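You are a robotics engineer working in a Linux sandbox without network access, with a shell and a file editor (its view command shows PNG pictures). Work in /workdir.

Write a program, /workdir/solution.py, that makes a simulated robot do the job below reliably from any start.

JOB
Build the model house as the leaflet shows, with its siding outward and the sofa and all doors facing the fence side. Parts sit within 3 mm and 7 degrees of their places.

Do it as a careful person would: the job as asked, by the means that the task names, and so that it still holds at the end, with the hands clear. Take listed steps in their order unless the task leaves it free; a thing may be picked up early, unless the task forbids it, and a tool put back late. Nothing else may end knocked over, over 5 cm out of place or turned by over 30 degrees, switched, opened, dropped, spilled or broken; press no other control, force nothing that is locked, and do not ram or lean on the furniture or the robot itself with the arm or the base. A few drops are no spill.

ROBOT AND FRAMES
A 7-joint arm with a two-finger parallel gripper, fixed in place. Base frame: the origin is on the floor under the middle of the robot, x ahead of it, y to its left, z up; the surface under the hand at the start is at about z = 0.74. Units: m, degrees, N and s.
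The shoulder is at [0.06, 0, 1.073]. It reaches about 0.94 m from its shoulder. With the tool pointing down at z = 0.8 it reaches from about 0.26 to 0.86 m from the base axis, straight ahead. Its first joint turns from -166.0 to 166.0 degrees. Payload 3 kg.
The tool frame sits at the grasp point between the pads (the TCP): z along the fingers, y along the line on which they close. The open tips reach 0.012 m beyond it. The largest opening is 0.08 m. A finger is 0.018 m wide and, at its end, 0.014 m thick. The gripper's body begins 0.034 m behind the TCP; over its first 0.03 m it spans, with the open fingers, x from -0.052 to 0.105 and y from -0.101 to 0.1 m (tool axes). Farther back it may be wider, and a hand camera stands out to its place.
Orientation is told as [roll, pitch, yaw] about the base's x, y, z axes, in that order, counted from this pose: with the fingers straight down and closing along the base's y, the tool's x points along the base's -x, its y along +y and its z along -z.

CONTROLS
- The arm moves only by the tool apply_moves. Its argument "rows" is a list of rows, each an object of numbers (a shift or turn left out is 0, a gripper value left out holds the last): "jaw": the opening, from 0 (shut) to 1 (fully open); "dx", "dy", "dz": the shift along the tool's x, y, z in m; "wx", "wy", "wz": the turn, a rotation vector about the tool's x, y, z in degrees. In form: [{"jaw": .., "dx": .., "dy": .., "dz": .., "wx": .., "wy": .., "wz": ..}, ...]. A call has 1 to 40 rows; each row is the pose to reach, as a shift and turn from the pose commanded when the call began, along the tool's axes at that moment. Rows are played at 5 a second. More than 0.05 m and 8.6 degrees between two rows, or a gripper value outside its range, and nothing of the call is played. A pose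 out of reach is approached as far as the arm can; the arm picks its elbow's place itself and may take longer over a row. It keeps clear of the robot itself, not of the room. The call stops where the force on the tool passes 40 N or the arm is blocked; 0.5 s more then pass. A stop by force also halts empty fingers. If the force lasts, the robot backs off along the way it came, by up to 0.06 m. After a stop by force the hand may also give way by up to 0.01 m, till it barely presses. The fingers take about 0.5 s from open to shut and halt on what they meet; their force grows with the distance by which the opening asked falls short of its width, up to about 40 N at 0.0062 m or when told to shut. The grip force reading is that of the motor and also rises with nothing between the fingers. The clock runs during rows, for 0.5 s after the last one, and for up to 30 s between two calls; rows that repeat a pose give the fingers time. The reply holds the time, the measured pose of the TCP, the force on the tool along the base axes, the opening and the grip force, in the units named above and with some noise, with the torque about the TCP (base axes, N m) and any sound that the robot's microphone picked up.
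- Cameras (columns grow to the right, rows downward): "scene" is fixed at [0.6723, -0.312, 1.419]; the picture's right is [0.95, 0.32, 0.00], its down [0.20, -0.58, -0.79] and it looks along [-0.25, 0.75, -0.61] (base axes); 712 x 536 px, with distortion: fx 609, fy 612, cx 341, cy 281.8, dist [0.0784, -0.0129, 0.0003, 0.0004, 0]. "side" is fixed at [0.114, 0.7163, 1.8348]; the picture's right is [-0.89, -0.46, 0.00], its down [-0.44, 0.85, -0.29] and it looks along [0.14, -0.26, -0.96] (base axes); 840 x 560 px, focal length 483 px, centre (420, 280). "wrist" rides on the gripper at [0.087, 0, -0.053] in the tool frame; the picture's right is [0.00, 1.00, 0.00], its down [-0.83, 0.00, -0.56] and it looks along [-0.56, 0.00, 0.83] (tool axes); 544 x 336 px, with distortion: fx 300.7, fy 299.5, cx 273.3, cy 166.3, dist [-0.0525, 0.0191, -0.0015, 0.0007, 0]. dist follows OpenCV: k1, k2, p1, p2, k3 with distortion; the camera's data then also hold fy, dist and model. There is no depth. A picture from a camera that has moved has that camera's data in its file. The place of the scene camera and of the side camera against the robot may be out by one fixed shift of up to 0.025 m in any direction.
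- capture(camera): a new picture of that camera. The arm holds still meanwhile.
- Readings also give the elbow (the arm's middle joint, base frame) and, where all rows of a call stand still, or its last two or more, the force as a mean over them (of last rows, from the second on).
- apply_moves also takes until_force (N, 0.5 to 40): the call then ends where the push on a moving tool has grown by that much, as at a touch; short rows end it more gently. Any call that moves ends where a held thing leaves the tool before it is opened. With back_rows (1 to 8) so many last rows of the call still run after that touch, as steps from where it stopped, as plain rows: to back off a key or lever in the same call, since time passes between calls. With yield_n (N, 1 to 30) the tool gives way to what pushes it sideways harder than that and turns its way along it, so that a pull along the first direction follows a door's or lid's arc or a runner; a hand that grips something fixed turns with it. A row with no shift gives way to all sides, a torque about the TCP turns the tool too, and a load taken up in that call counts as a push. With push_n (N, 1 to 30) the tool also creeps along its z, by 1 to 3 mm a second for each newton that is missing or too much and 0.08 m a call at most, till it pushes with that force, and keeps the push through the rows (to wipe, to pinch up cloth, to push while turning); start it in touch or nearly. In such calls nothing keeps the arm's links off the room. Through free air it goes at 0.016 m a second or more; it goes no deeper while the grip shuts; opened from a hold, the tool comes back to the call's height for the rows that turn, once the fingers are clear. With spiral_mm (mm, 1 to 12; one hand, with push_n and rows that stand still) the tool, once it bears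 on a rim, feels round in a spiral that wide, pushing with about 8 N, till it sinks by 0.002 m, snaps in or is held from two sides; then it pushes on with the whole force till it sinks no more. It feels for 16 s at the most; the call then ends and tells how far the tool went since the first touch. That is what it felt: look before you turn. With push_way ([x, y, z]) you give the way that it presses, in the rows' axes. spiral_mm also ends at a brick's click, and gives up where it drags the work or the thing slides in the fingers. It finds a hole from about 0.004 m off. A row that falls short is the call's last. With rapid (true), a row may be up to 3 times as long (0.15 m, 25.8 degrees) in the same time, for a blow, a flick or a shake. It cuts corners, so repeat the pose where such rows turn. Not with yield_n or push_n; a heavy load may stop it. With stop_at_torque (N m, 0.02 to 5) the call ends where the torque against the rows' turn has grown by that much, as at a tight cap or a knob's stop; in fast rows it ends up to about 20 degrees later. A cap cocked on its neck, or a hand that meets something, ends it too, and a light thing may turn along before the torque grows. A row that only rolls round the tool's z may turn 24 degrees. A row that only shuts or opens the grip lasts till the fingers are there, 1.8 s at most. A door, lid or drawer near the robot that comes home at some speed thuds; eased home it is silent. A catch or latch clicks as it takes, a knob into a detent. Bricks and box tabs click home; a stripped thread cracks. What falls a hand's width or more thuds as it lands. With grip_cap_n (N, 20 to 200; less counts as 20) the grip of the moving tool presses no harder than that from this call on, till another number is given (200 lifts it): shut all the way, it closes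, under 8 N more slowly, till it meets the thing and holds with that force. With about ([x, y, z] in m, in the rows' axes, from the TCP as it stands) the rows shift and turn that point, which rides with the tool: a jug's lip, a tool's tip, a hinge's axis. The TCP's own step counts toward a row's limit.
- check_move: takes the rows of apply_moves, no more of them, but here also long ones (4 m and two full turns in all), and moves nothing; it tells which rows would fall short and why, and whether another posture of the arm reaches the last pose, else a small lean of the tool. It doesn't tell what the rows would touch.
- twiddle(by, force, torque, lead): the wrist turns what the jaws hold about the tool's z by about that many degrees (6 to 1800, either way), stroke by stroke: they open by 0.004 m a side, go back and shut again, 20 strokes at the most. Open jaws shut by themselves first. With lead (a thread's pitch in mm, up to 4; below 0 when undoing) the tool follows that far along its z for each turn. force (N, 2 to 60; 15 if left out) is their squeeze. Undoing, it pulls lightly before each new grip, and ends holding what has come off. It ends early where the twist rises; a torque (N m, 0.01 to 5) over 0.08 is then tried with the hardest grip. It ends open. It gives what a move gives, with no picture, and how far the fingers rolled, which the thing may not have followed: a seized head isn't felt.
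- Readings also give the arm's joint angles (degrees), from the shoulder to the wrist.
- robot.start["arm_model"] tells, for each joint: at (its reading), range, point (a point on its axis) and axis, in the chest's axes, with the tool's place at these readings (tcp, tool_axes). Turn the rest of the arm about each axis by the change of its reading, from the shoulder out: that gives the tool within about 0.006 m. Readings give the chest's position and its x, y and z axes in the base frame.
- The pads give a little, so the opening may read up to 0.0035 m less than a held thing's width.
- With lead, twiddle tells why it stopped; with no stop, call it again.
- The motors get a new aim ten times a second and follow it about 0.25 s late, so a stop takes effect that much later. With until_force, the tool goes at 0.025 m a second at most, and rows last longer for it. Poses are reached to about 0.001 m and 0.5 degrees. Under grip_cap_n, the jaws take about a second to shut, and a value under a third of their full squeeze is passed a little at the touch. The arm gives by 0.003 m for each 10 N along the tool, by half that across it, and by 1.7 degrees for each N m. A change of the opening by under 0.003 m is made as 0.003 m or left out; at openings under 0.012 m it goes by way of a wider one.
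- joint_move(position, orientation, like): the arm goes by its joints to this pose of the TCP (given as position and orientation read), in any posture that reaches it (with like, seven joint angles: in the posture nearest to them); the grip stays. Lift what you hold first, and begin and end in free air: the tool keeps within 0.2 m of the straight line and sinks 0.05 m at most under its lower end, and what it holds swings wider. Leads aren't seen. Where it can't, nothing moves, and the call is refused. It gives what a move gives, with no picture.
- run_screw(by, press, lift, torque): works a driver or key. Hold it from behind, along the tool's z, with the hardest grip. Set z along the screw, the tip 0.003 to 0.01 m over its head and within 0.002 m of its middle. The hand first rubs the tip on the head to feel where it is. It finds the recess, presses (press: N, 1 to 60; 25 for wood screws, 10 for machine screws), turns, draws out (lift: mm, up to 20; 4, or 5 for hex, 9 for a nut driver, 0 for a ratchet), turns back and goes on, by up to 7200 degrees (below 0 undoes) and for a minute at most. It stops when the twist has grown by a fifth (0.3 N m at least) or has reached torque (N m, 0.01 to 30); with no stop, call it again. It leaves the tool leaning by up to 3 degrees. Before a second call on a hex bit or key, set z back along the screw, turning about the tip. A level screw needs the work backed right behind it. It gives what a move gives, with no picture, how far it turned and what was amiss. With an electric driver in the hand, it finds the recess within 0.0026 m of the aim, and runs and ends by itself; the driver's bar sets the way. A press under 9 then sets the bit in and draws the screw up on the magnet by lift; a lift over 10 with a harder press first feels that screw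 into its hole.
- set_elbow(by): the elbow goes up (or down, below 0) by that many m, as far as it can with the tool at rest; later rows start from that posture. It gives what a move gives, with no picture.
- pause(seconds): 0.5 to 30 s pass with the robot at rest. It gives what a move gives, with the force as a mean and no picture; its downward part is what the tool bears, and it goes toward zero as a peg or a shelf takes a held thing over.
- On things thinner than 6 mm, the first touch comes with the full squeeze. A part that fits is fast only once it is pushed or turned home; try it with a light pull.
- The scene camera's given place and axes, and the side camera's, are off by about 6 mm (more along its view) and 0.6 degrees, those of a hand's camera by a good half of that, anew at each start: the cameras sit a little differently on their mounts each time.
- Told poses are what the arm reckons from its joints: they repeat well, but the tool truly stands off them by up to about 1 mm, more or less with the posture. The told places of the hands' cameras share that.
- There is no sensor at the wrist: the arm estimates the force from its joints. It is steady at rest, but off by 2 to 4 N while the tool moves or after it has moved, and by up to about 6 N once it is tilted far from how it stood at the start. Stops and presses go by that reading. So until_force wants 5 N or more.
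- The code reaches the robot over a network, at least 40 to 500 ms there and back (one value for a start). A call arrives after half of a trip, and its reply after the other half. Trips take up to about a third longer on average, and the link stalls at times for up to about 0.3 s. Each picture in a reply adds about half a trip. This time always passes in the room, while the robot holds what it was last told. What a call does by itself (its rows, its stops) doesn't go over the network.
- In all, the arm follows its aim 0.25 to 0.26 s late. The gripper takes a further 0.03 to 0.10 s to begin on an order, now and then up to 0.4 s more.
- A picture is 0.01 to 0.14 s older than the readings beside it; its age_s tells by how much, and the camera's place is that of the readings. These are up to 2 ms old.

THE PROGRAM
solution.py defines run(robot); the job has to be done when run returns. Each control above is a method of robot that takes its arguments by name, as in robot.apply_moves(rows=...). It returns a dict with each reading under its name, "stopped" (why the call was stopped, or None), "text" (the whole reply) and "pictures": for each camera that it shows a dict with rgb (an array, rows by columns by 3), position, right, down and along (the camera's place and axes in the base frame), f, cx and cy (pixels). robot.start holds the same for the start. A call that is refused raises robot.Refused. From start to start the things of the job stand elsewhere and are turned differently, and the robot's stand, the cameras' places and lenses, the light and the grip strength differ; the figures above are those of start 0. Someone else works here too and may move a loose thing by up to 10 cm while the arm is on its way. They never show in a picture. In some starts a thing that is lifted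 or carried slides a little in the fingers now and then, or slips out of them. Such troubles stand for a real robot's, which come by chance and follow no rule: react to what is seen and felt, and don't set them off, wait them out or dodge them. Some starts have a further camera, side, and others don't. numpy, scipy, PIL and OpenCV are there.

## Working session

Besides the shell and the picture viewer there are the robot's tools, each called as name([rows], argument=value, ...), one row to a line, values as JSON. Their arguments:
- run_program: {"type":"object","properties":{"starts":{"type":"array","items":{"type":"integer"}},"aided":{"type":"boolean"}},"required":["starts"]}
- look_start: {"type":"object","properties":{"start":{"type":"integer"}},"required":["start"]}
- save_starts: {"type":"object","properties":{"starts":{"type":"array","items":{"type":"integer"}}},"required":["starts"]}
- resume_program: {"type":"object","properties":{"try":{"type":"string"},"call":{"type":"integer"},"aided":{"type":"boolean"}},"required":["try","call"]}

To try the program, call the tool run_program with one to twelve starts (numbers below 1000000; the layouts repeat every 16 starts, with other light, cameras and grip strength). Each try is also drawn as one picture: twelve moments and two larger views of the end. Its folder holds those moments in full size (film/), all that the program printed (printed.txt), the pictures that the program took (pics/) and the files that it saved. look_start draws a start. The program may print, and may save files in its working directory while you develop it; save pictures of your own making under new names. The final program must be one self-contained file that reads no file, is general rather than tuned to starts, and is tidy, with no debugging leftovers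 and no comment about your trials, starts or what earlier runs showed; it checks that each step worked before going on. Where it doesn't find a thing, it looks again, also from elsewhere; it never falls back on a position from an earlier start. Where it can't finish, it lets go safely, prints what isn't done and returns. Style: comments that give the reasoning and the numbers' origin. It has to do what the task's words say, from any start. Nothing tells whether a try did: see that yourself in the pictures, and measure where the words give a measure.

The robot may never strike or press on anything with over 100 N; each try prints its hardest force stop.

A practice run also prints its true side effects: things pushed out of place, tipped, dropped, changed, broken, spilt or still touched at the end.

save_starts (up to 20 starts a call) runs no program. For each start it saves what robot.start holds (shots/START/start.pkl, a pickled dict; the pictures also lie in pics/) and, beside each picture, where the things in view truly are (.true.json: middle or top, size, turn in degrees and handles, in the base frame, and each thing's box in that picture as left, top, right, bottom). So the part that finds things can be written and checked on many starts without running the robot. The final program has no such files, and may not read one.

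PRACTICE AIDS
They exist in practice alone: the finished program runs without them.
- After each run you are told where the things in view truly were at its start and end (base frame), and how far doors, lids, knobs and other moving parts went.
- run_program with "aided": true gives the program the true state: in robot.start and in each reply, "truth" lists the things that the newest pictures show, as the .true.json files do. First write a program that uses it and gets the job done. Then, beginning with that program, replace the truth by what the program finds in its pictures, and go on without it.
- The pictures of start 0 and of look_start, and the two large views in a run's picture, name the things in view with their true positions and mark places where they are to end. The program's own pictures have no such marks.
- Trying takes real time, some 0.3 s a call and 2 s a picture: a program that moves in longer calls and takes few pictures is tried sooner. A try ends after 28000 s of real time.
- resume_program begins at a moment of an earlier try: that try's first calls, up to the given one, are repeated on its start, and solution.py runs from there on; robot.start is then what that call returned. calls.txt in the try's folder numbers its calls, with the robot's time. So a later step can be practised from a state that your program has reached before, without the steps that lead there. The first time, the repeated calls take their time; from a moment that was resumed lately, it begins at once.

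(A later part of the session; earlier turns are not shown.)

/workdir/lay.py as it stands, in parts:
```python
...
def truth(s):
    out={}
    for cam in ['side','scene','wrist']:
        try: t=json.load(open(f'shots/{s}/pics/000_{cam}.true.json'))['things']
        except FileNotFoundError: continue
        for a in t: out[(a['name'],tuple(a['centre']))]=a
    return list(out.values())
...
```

View /tmp/lay.png

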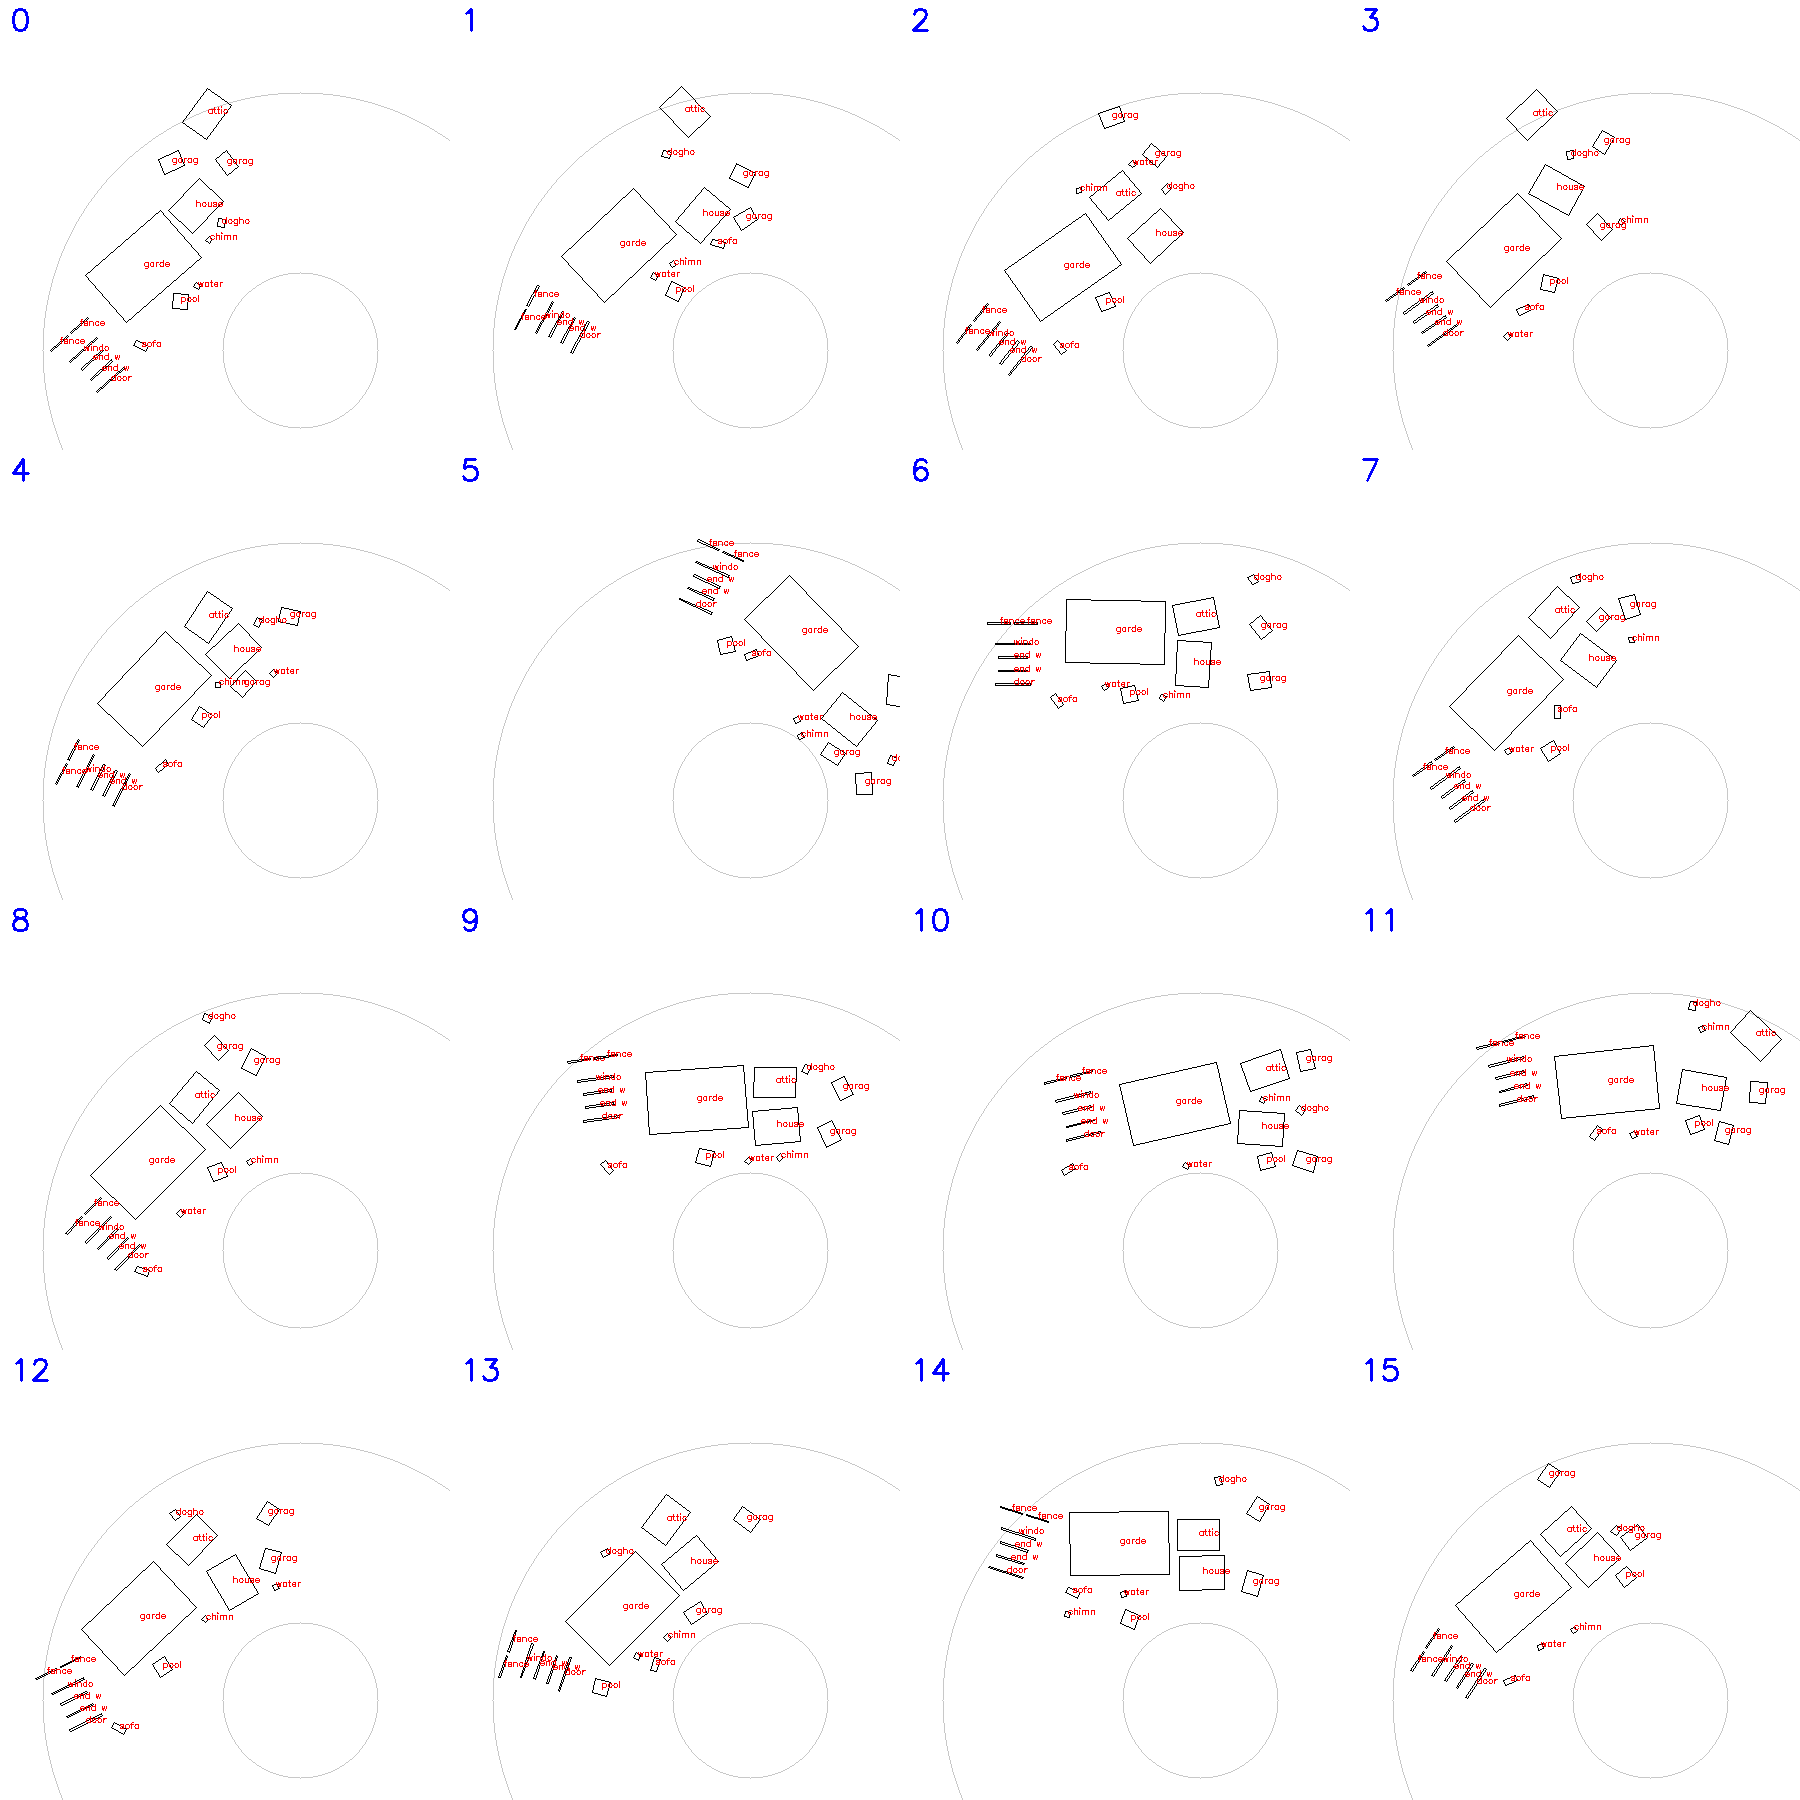

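```bash
cd /workdir; mkdir -p dev; cat > dev/explib.py <<'E'
import numpy as np, cv2, pickle, time
from scipy.spatial.transform import Rotation as Rot
R0=np.diag([-1.,1,-1])
def rpy2R(o): return Rot.from_euler('xyz',o,degrees=True).as_matrix()@R0
def R2rpy(R): return Rot.from_matrix(R@R0).as_euler('xyz',degrees=True)
def Rz(a): return Rot.from_euler('z',a,degrees=True).as_matrix()
CAMP=np.array([0.087,0,-0.053]); CAMA=np.array([-0.5616,0,0.8274])
class Arm:
    def __init__(s,robot):
        s.r=robot; s.last=robot.start; s.p=np.array(s.last['position']); s.R=rpy2R(s.last['orientation']); s.n=0
    def go(s,p,R,jaw=None,step=0.04,**kw):
        p=np.array(p,float)
        for _ in range(3):
            d=s.R.T@(p-s.p); w=Rot.from_matrix(s.R.T@R).as_rotvec(degrees=True)
            n=int(max(1,np.ceil(np.linalg.norm(d)/step),np.ceil(np.linalg.norm(w)/8)))
            rows=[]
            for i in range(1,min(n,38)+1):
                f=i/n; row=dict(zip(['dx','dy','dz','wx','wy','wz'],map(float,np.r_[d*f,w*f])))
                if jaw is not None: row['jaw']=jaw
                rows.append(row)
            s.last=s.r.apply_moves(rows=rows,**kw)
            s.p=s.p+s.R@d*f; s.R=s.R@Rot.from_rotvec(w*f,degrees=True).as_matrix()
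            if s.last['stopped'] or np.linalg.norm(s.p-s.last['position'])>0.004:
                print('STOP',s.last['text']); s.p=np.array(s.last['position']); s.R=rpy2R(s.last['orientation']); break
            if f==1: break
        return s.last
    def jm(s,p,R,like=None):
        kw={} if like is None else dict(like=list(map(float,like)))
        s.last=s.r.joint_move(position=list(map(float,p)),orientation=list(map(float,R2rpy(R))),**kw)
        s.p=np.array(s.last['position']); s.R=rpy2R(s.last['orientation']); return s.last
    def snap(s,name,cam='wrist'):
        r=s.r.capture(camera=cam); s.n+=1
        pickle.dump(r,open(f'{s.n:03d}_{name}.pkl','wb')); return r
def lookpose(target,az,el,dist):
    """camera looks along azimuth az, el degrees below level"""
    tilt=55.83-el
    R=Rz(az)@Rot.from_euler('y',-tilt,degrees=True).as_matrix()@R0
    c=np.array(target)-R@CAMA*dist
    return c-R@CAMP,R
E
cat dev/explib.py > solution.py; cat >> solution.py <<'E'
def run(robot):
    a=Arm(robot)
    T={t['name']:t for t in robot.start['truth']}
    print(robot.start.keys()); print(robot.start['truth'][0])
    b=T['garden base']; c=np.array(b['centre']); yaw=b['yaw']
    B=lambda x,y,z: c+Rz(yaw)@[x,y,0]+[0,0,z-0.01]
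    r=a.go(a.p+[0,0,0.05],a.R); print(r['text'],r['pictures'].keys())
    # overhead views of the base
    def view(name,tg,az,el,d):
        p,R=lookpose(tg,az,el,d)
        try:
            a.jm(p,R)
        except robot.Refused as e:
            print(name,'refused',e); return
        print(name,a.last['t'],a.last['position'],a.last['joint angles'])
        a.snap(name)
    view('base',B(0,0,0.02),yaw+90,80,0.30)
    view('leaf',B(0.02,0.27,0.13),yaw+90,40,0.27)
    a.snap('side','side')
E
```

```text
(no output)
```

run_program(starts=[3], aided=true)

```text
start 3: the program ran to its end; ended at 6 s after 6 calls; force stops 0; side effects: none; picture: runs/002_start3/film.png
truly, at the start (base frame, m): garden base middle [0.333, 0.487, 0.75], turned -46.0 degrees; end wall middle [0.084, 0.72, 0.789], turned -54.0 degrees; end wall middle [0.12, 0.747, 0.789], turned -54.0 degrees; window wall middle [0.157, 0.773, 0.785], turned -54.0 degrees; door wall middle [0.048, 0.693, 0.785], turned -54.0 degrees; fence panel middle [0.185, 0.85, 0.768], turned -54.0 degrees; fence panel middle [0.238, 0.777, 0.768], turned -54.0 degrees; model sofa middle [0.134, 0.42, 0.753], turned -65.0 degrees; model water heater middle [0.046, 0.474, 0.763], turned -138.0 degrees; attic floor middle [0.783, 0.393, 0.753], turned 134.0 degrees; house roof middle [0.534, 0.311, 0.768], turned -119.0 degrees; chimney middle [0.426, 0.097, 0.761], turned 148.0 degrees; model garage middle [0.692, 0.155, 0.762], turned 58.0 degrees; garage roof middle [0.41, 0.168, 0.748], turned -46.0 degrees; model pool middle [0.221, 0.336, 0.75], turned -104.0 degrees; model doghouse middle [0.65, 0.266, 0.755], turned 94.0 degrees
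truly, at the end (base frame, m): garden base middle [0.333, 0.487, 0.75], turned -46.0 degrees; end wall middle [0.084, 0.72, 0.789], turned -54.0 degrees; end wall middle [0.12, 0.747, 0.789], turned -54.0 degrees; window wall middle [0.157, 0.773, 0.785], turned -54.0 degrees; door wall middle [0.048, 0.693, 0.785], turned -54.0 degrees; fence panel middle [0.185, 0.85, 0.768], turned -54.0 degrees; fence panel middle [0.238, 0.777, 0.768], turned -54.0 degrees; model sofa middle [0.134, 0.42, 0.753], turned -65.0 degrees; model water heater middle [0.046, 0.474, 0.763], turned -138.0 degrees; attic floor middle [0.783, 0.393, 0.753], turned 134.0 degrees; house roof middle [0.534, 0.311, 0.768], turned -119.0 degrees; chimney middle [0.426, 0.097, 0.761], turned 148.0 degrees; model garage middle [0.692, 0.155, 0.762], turned 58.0 degrees; garage roof middle [0.41, 0.168, 0.748], turned -46.0 degrees; model pool middle [0.221, 0.336, 0.75], turned -104.0 degrees; model doghouse middle [0.65, 0.266, 0.755], turned 94.0 degrees
dict_keys(['stopped', 'text', 't', 'position', 'orientation', 'ft_force', 'moment', 'grip_width', 'gripper_force', 'joint angles', 'elbow', 'chest position', 'chest axes', 'truth', 'pictures', 'arm_model'])
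{'name': 'garden base', 'centre': [0.333, 0.487, 0.75], 'size': [0.33, 0.21, 0.02], 'yaw': -46.0, 'tilt': 0, 'foot_top_z': [0.74, 0.76]}
t: 1.0
position: [0.0543, 0.5413, 1.1389]
orientation: [0.0, 0.1, 0.0]
ft_force: [-1.1, 1.5, -1.6]
moment: [-0.13, 0.02, 0.07]
grip_width: 0.08
gripper_force: 0.1
joint angles: [86.5, -3.4, 4.0, 112.4, 0.3, 71.0, 90.4]
elbow: [0.058, 0.0641, 1.3929]
joints allow a turn about the tool's z of: [20.0, -300.0]
chest position: [0.0, 0.0001, 1.073]
chest axes: [[1.0, 0.0, 0.0], [0.0, 1.0, 0.0], [0.0, 0.0, 1.0]] dict_keys([])
base 3.4 [0.3371, 0.4909, 0.9716] [33.6, 25.1, 28.6, 100.3, -4.2, 80.7, 19.9]
leaf 5.4 [0.4631, 0.585, 1.0165] [63.0, 23.8, -8.0, 98.9, 0.2, 42.0, 11.9]
```

```bash
cd /workdir; ls -R runs | head -60; cat runs/002_start3/calls.txt; python3 -c "
import cv2,glob
f=sorted(glob.glob('runs/002_start3/pics/*wrist.png'));print(f)
ims=[cv2.resize(cv2.imread(x),None,fx=2.5,fy=2.5,interpolation=cv2.INTER_CUBIC) for x in f[-2:]]
cv2.imwrite('/tmp/a.png',cv2.vconcat(ims))"
```

```text
runs:
002_start3

runs/002_start3:
001_base.pkl
002_leaf.pkl
003_side.pkl
calls.txt
film
film.png
pics
printed.txt
solution.py

runs/002_start3/film:
00_0s.png
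01_0s.png
02_0s.png
03_5s.png
04_5s.png
05_5s.png
06_5s.png
07_5s.png
08_5s.png
09_6s.png
10_6s.png
11_6s.png

runs/002_start3/pics:
000_scene.json
000_scene.png
000_side.json
000_side.png
000_wrist.json
000_wrist.png
003_wrist.json
003_wrist.png
006_wrist.json
006_wrist.png
007_side.json
007_side.png
1 1.0 s apply_moves
2 3.4 s joint_move
3 3.5 s capture
4 5.4 s joint_move
5 5.5 s capture
6 5.6 s capture
['runs/002_start3/pics/000_wrist.png', 'runs/002_start3/pics/003_wrist.png', 'runs/002_start3/pics/006_wrist.png']
```

View /tmp/a.png

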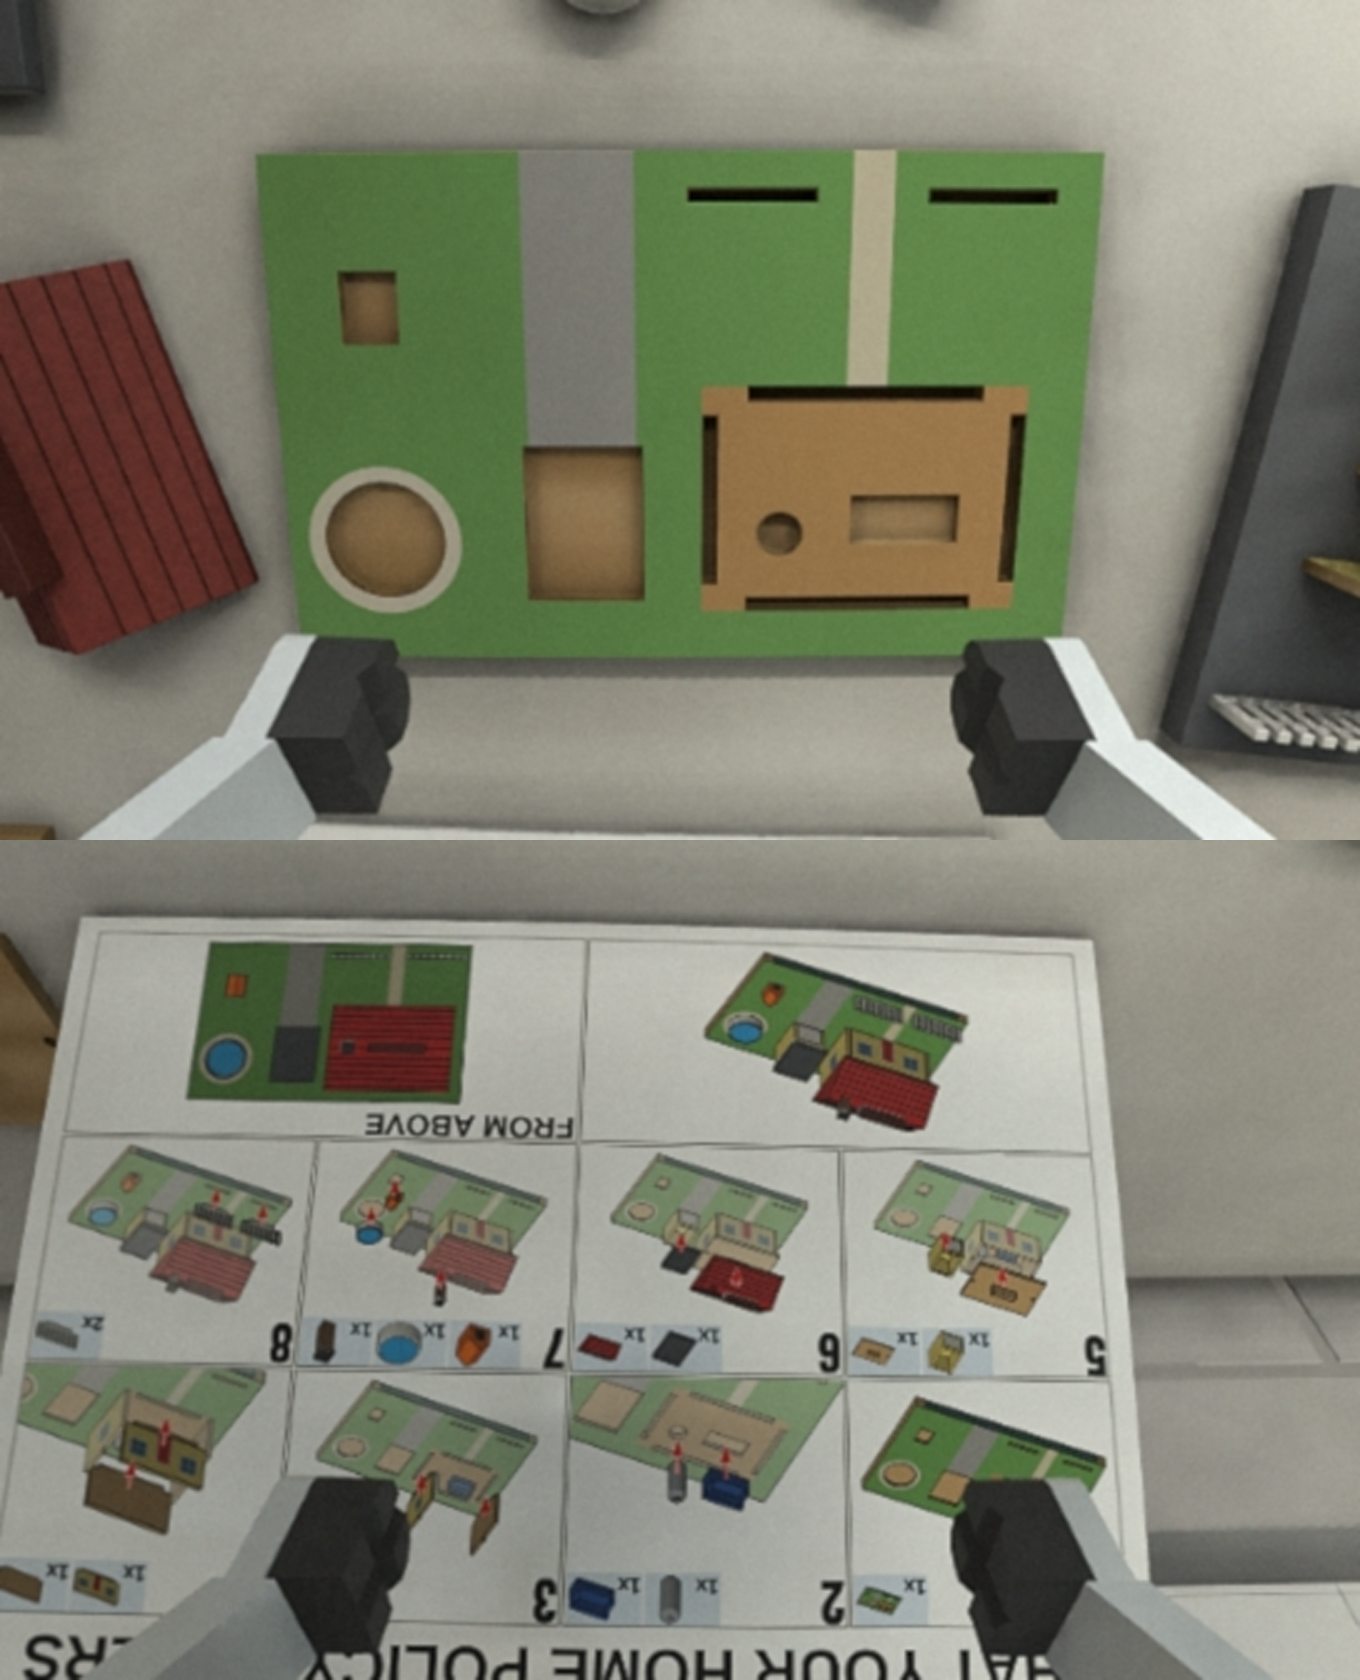

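```bash
cd /workdir; python3 -c "
from lay import *
import collections
S=collections.defaultdict(set)
for s in range(16):
    for a in truth(s): S[a['name']].add((tuple(a['size']),tuple(a['foot_top_z']),a['tilt'],tuple(a.keys())[6:]))
for k,v in S.items(): print(k,v)
"
cat dev/explib.py > solution.py; cat >> solution.py <<'E'
def run(robot):
    a=Arm(robot)
    T={t['name']:t for t in robot.start['truth']}
    b=T['garden base']; c=np.array(b['centre']); yaw=b['yaw']
    B=lambda x,y,z: c+Rz(yaw)@[x,y,0]+[0,0,z-0.01]
    r=a.go(a.p+[0,0,0.05],a.R)
    def view(name,tg,az,el,d):
        p,R=lookpose(tg,az,el,d)
        try:
            a.jm(p,R)
        except robot.Refused as e:
            print(name,'refused',e); return
        print(name,a.last['t'],a.last['position'],a.last['joint angles'])
        a.snap(name)
    for z,y in ((0.2,0.30),(0.13,0.26),(0.07,0.22)):
        for x in (-0.05,0.12):
            view('leaf',B(x,y,z),yaw+90,40,0.18)
E
```

```text
garden base {((0.33, 0.21, 0.02), (0.74, 0.76), 0, ('box',))}
end wall {((0.096, 0.006, 0.078), (0.75, 0.827), 0, ()), ((0.096, 0.006, 0.078), (0.75, 0.827), 0, ('box',))}
window wall {((0.119, 0.006, 0.07), (0.75, 0.82), 0, ('box',)), ((0.119, 0.006, 0.07), (0.75, 0.82), 0, ())}
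door wall {((0.119, 0.006, 0.07), (0.75, 0.82), 0, ('box',)), ((0.119, 0.006, 0.07), (0.75, 0.82), 0, ())}
fence panel {((0.076, 0.005, 0.036), (0.75, 0.786), 0, ()), ((0.076, 0.005, 0.036), (0.75, 0.786), 0, ('box',))}
model sofa {((0.044, 0.02, 0.026), (0.74, 0.766), 0, ()), ((0.044, 0.02, 0.026), (0.74, 0.766), 0, ('box',))}
model water heater {((0.018, 0.018, 0.047), (0.74, 0.787), 0, ()), ((0.018, 0.018, 0.047), (0.74, 0.787), 0, ('box',))}
attic floor {((0.14, 0.1, 0.026), (0.74, 0.766), 0, ('box',))}
house roof {((0.15, 0.112, 0.056), (0.74, 0.796), 0, ('box',))}
chimney {((0.017, 0.017, 0.043), (0.74, 0.783), 0, ('box',)), ((0.017, 0.017, 0.043), (0.74, 0.783), 0, ())}
model garage {((0.048, 0.066, 0.044), (0.74, 0.784), 0, ()), ((0.048, 0.066, 0.044), (0.74, 0.784), 0, ('box',))}
garage roof {((0.054, 0.072, 0.017), (0.74, 0.757), 0, ('box',)), ((0.054, 0.072, 0.017), (0.74, 0.757), 0, ())}
model pool {((0.05, 0.05, 0.02), (0.74, 0.76), 0, ('box',)), ((0.05, 0.05, 0.02), (0.74, 0.76), 0, ())}
model doghouse {((0.022, 0.028, 0.03), (0.74, 0.77), 0, ()), ((0.022, 0.028, 0.03), (0.74, 0.77), 0, ('box',))}
```

run_program(starts=[3], aided=true)

```text
start 3: the program ran to its end; ended at 11 s after 13 calls; force stops 0; side effects: none; picture: runs/003_start3/film.png
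truly, at the start (base frame, m): garden base middle [0.333, 0.487, 0.75], turned -46.0 degrees; end wall middle [0.084, 0.72, 0.789], turned -54.0 degrees; end wall middle [0.12, 0.747, 0.789], turned -54.0 degrees; window wall middle [0.157, 0.773, 0.785], turned -54.0 degrees; door wall middle [0.048, 0.693, 0.785], turned -54.0 degrees; fence panel middle [0.185, 0.85, 0.768], turned -54.0 degrees; fence panel middle [0.238, 0.777, 0.768], turned -54.0 degrees; model sofa middle [0.134, 0.42, 0.753], turned -65.0 degrees; model water heater middle [0.046, 0.474, 0.763], turned -138.0 degrees; attic floor middle [0.783, 0.393, 0.753], turned 134.0 degrees; house roof middle [0.534, 0.311, 0.768], turned -119.0 degrees; chimney middle [0.426, 0.097, 0.761], turned 148.0 degrees; model garage middle [0.692, 0.155, 0.762], turned 58.0 degrees; garage roof middle [0.41, 0.168, 0.748], turned -46.0 degrees; model pool middle [0.221, 0.336, 0.75], turned -104.0 degrees; model doghouse middle [0.65, 0.266, 0.755], turned 94.0 degrees
truly, at the end (base frame, m): garden base middle [0.333, 0.487, 0.75], turned -46.0 degrees; end wall middle [0.084, 0.72, 0.789], turned -54.0 degrees; end wall middle [0.12, 0.747, 0.789], turned -54.0 degrees; window wall middle [0.157, 0.773, 0.785], turned -54.0 degrees; door wall middle [0.048, 0.693, 0.785], turned -54.0 degrees; fence panel middle [0.185, 0.85, 0.768], turned -54.0 degrees; fence panel middle [0.238, 0.777, 0.768], turned -54.0 degrees; model sofa middle [0.134, 0.42, 0.753], turned -65.0 degrees; model water heater middle [0.046, 0.474, 0.763], turned -138.0 degrees; attic floor middle [0.783, 0.393, 0.753], turned 134.0 degrees; house roof middle [0.534, 0.311, 0.768], turned -119.0 degrees; chimney middle [0.426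, 0.097, 0.761], turned 148.0 degrees; model garage middle [0.692, 0.155, 0.762], turned 58.0 degrees; garage roof middle [0.41, 0.168, 0.748], turned -46.0 degrees; model pool middle [0.221, 0.336, 0.75], turned -104.0 degrees; model doghouse middle [0.65, 0.266, 0.755], turned 94.0 degrees
leaf 3.5 [0.4855, 0.7039, 1.0287] [50.7, 49.4, 16.1, 55.8, -18.3, 61.5, 22.4]
leaf 4.8 [0.6034, 0.5815, 1.0287] [38.2, 40.7, 12.9, 70.5, -10.8, 54.1, 7.9]
leaf 6.2 [0.4557, 0.6758, 0.9578] [54.1, 41.6, 8.4, 78.7, -13.9, 45.4, 24.1]
leaf 7.6 [0.5751, 0.5532, 0.9588] [39.2, 36.0, 9.7, 88.6, -9.5, 40.2, 8.6]
leaf 9.2 [0.4273, 0.6487, 0.898] [57.9, 39.2, 3.6, 92.0, -12.0, 34.1, 25.3]
leaf 10.5 [0.5461, 0.5256, 0.8988] [41.7, 34.3, 6.0, 101.0, -7.9, 29.1, 8.5]
```

```bash
cd /workdir; cat > dev/mont.py <<'E'
import cv2,glob,sys,pickle,numpy as np
# mont.py out scale cols rot files...
out,sc,cols,rot=sys.argv[1],float(sys.argv[2]),int(sys.argv[3]),int(sys.argv[4])
ims=[]
for f in sys.argv[5:]:
    if f.endswith('.pkl'):
        d=pickle.load(open(f,'rb')); p=list(d['pictures'].values())[0] if 'pictures' in d else d; im=np.ascontiguousarray(p['rgb'][:,:,::-1])
    else: im=cv2.imread(f)
    if rot: im=cv2.rotate(im,cv2.ROTATE_180)
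    im=cv2.resize(im,None,fx=sc,fy=sc,interpolation=cv2.INTER_CUBIC if sc>=1 else cv2.INTER_AREA)
    cv2.putText(im,f.split('/')[-1],(5,15),0,0.5,(0,255,255),1)
    ims.append(im)
h=max(i.shape[0] for i in ims);w=max(i.shape[1] for i in ims)
rows=-(-len(ims)//cols)
M=np.zeros((rows*h,cols*w,3),np.uint8)
for k,i in enumerate(ims): M[k//cols*h:k//cols*h+i.shape[0],k%cols*w:k%cols*w+i.shape[1]]=i
cv2.imwrite(out,M)
E
python3 dev/mont.py /tmp/a.png 1.7 2 1 runs/003_start3/*.pkl
```

```text
(no output)
```

View /tmp/a.png

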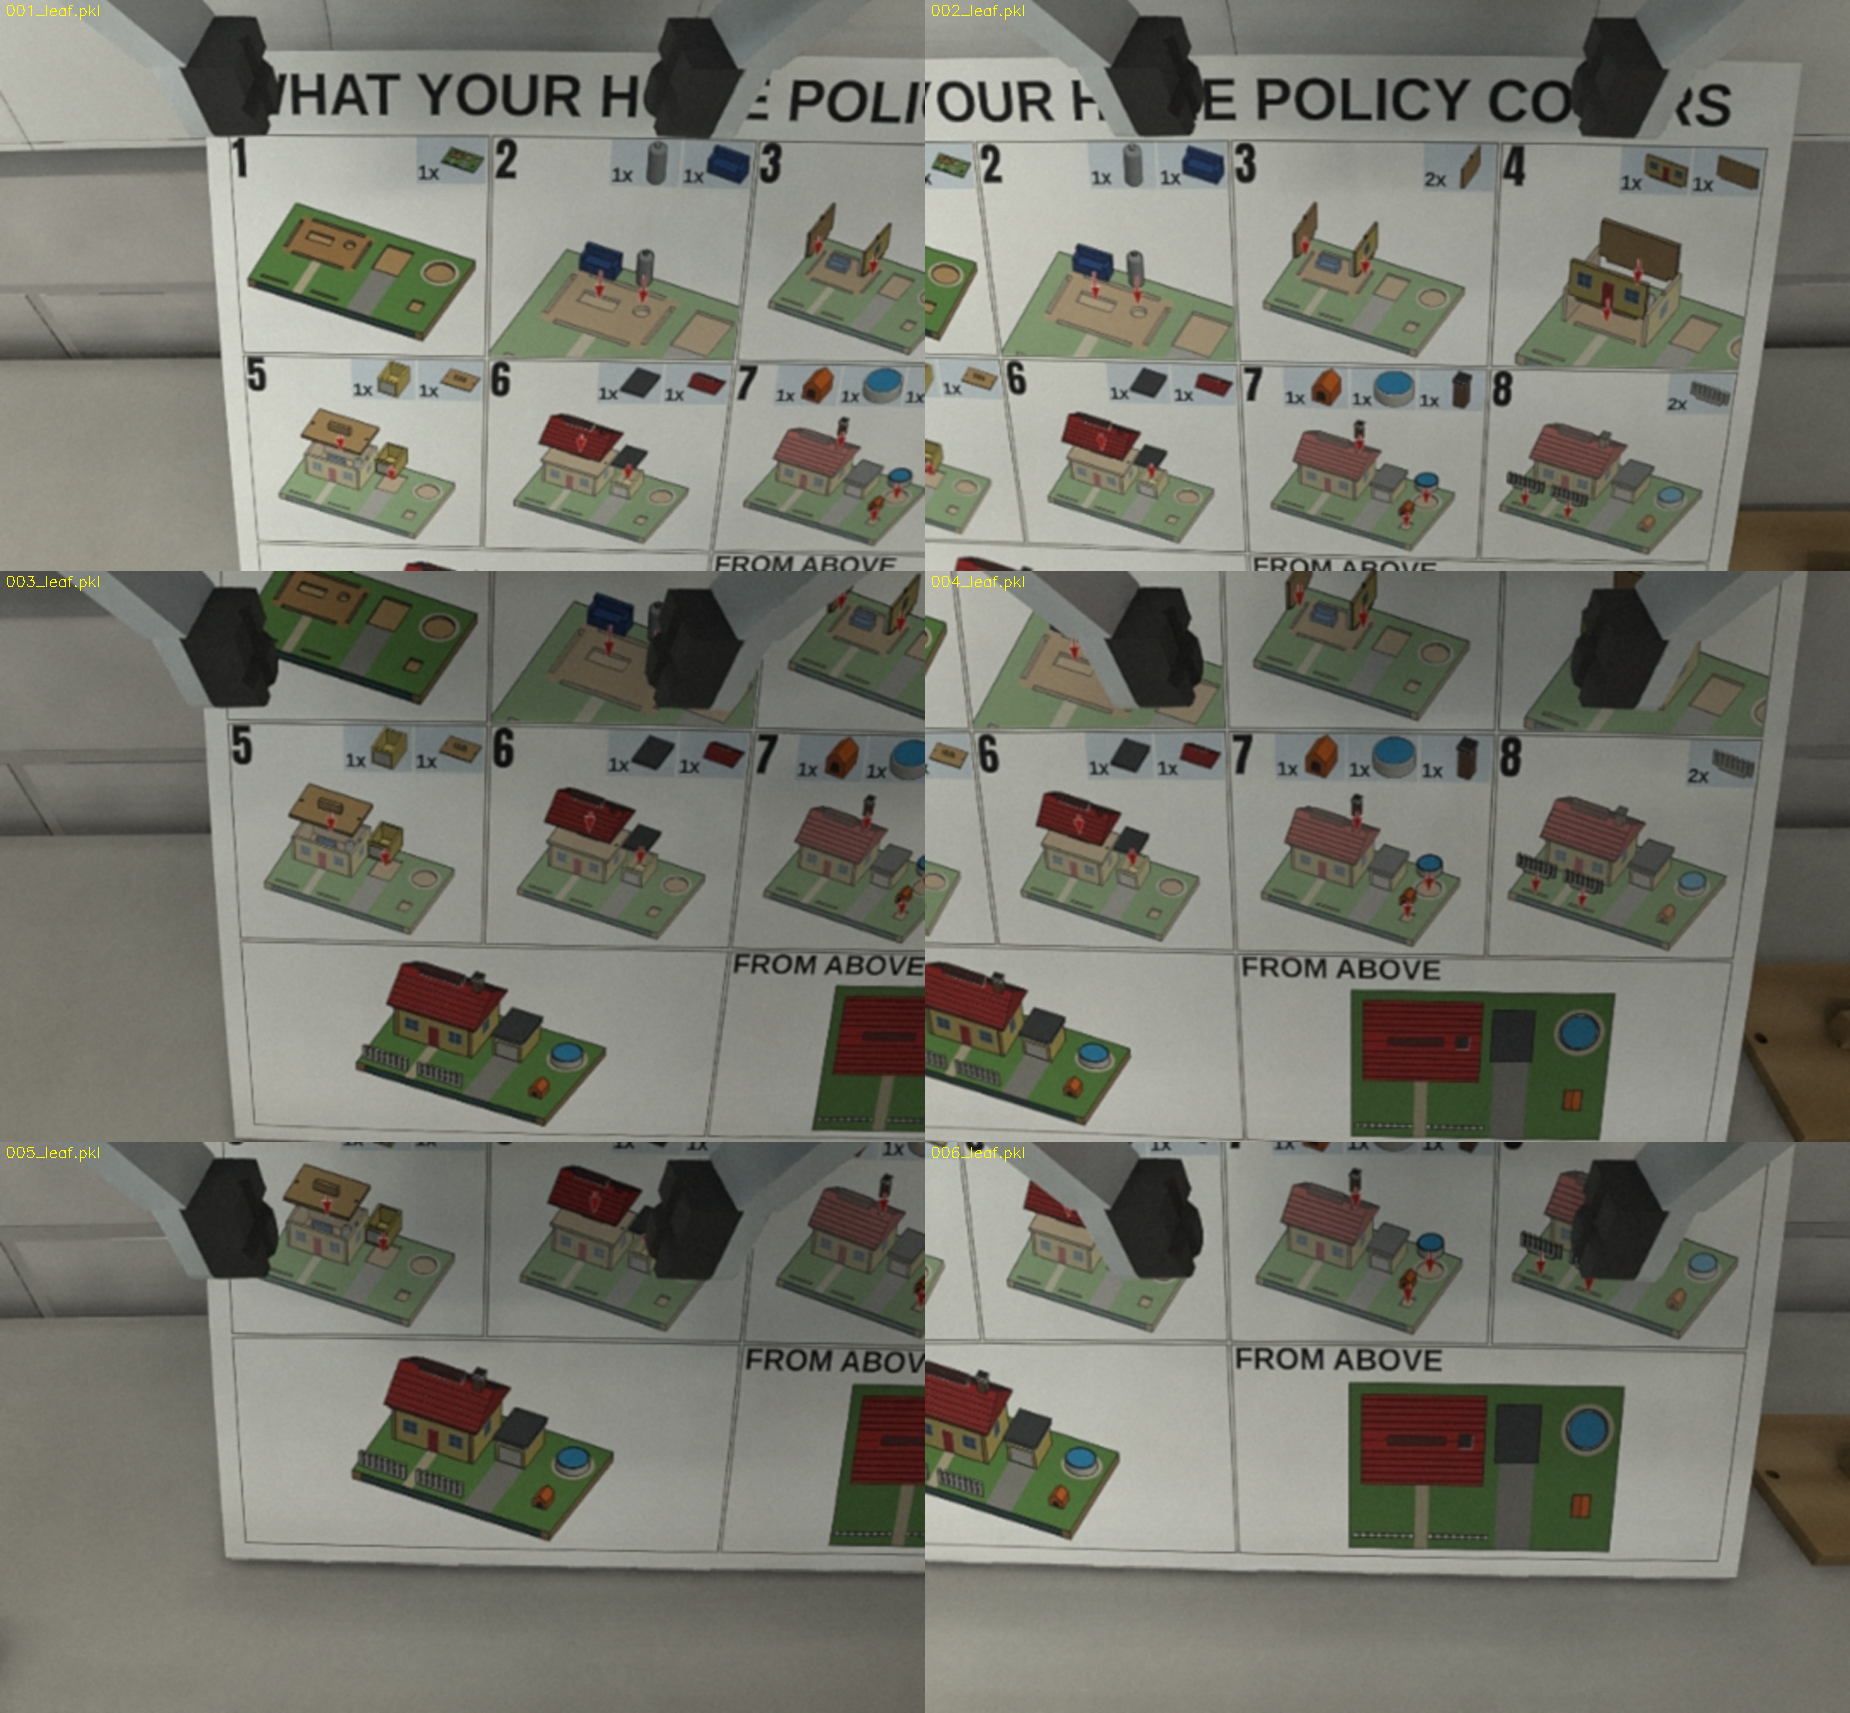

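```bash
cd /workdir; cat dev/explib.py > solution.py; cat >> solution.py <<'E'
def run(robot):
    a=Arm(robot)
    T={t['name']:t for t in robot.start['truth']}
    b=T['garden base']; c=np.array(b['centre']); yaw=b['yaw']
    B=lambda x,y,z: c+Rz(yaw)@[x,y,0]+[0,0,z-0.01]
    r=a.go(a.p+[0,0,0.05],a.R)
    def view(name,tg,az,el,d):
        p,R=lookpose(tg,az,el,d)
        try:
            a.go(np.r_[a.p[:2],max(a.p[2],0.97)],a.R)
            a.jm(np.r_[p[:2],max(p[2],0.97)],R)
            a.go(p,R)
        except robot.Refused as e:
            print(name,'refused',str(e)[:80]); return
        a.snap(name)
    for n,d in [('model sofa',0.135),('model water heater',0.15),('model pool',0.14),('garage roof',0.15),('chimney',0.15),('model garage',0.16),('model doghouse',0.14),('house roof',0.19)]:
        t=T[n]; tg=np.array(t['centre'])
        nm=n.replace('model ','').replace(' ','')
        az0=np.degrees(np.arctan2(tg[1],tg[0]))
        view(nm,tg,az0,90,d+0.01)
        k=round((az0-t['yaw'])/90)
        for j in ((-1,0,1,2) if nm not in ('waterheater','pool') else (0,)):
            view(nm,tg,t['yaw']+90*(k+j),45,d+0.02)
E
```

```text
(no output)
```

run_program(starts=[3], aided=true)

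```text
start 3: the program ran to its end; ended at 205 s after 133 calls; force stops 0; side effects: none; picture: runs/004_start3/film.png
truly, at the start (base frame, m): garden base middle [0.333, 0.487, 0.75], turned -46.0 degrees; end wall middle [0.084, 0.72, 0.789], turned -54.0 degrees; end wall middle [0.12, 0.747, 0.789], turned -54.0 degrees; window wall middle [0.157, 0.773, 0.785], turned -54.0 degrees; door wall middle [0.048, 0.693, 0.785], turned -54.0 degrees; fence panel middle [0.185, 0.85, 0.768], turned -54.0 degrees; fence panel middle [0.238, 0.777, 0.768], turned -54.0 degrees; model sofa middle [0.134, 0.42, 0.753], turned -65.0 degrees; model water heater middle [0.046, 0.474, 0.763], turned -138.0 degrees; attic floor middle [0.783, 0.393, 0.753], turned 134.0 degrees; house roof middle [0.534, 0.311, 0.768], turned -119.0 degrees; chimney middle [0.426, 0.097, 0.761], turned 148.0 degrees; model garage middle [0.692, 0.155, 0.762], turned 58.0 degrees; garage roof middle [0.41, 0.168, 0.748], turned -46.0 degrees; model pool middle [0.221, 0.336, 0.75], turned -104.0 degrees; model doghouse middle [0.65, 0.266, 0.755], turned 94.0 degrees
truly, at the end (base frame, m): garden base middle [0.333, 0.487, 0.75], turned -46.0 degrees; end wall middle [0.084, 0.72, 0.789], turned -54.0 degrees; end wall middle [0.12, 0.747, 0.789], turned -54.0 degrees; window wall middle [0.157, 0.773, 0.785], turned -54.0 degrees; door wall middle [0.048, 0.693, 0.785], turned -54.0 degrees; fence panel middle [0.185, 0.85, 0.768], turned -54.0 degrees; fence panel middle [0.238, 0.777, 0.768], turned -54.0 degrees; model sofa middle [0.134, 0.42, 0.753], turned -65.0 degrees; model water heater middle [0.046, 0.474, 0.763], turned -138.0 degrees; attic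 floor middle [0.783, 0.393, 0.753], turned 134.0 degrees; house roof middle [0.534, 0.311, 0.768], turned -119.0 degrees; chimney middle [0.426, 0.097, 0.761], turned 148.0 degrees; model garage middle [0.692, 0.155, 0.762], turned 58.0 degrees; garage roof middle [0.41, 0.168, 0.748], turned -46.0 degrees; model pool middle [0.221, 0.336, 0.75], turned -104.0 degrees; model doghouse middle [0.65, 0.266, 0.755], turned 94.0 degrees
garage refused it found no way there; nothing moved
doghouse refused it found no way there; nothing moved
```

```bash
cd /workdir; cat > dev/crop.py <<'E'
import cv2,sys,pickle,numpy as np
out,half,sc,cols=sys.argv[1],int(sys.argv[2]),float(sys.argv[3]),int(sys.argv[4])
ims=[]
for f in sys.argv[5:]:
    d=pickle.load(open(f,'rb')); p=d['pictures']['wrist']; im=np.ascontiguousarray(p['rgb'][::-1,::-1,::-1])
    im=im[max(0,168-half):168+half,272-half:272+half]
    im=(255*(im/255.)**0.7).astype(np.uint8)
    im=cv2.resize(im,None,fx=sc,fy=sc,interpolation=cv2.INTER_CUBIC)
    cv2.putText(im,f.split('/')[-1],(5,15),0,0.5,(0,255,255),1); ims.append(im)
h,w=ims[0].shape[:2];rows=-(-len(ims)//cols)
M=np.zeros((rows*h,cols*w,3),np.uint8)
for k,i in enumerate(ims): M[k//cols*h:k//cols*h+h,k%cols*w:k%cols*w+w]=i
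cv2.imwrite(out,M)
E
ls runs/004_start3/*.pkl | wc -l; R=runs/004_start3; python3 dev/crop.py /tmp/a.png 70 2.7 5 $R/*sofa* $R/*chimney* $R/*garageroof* $R/*doghouse* $R/*water* $R/*pool* $R/*_garage.pkl; python3 dev/mont.py /tmp/b.png 1.1 3 1 $R/*houseroof*
```

```text
32
```

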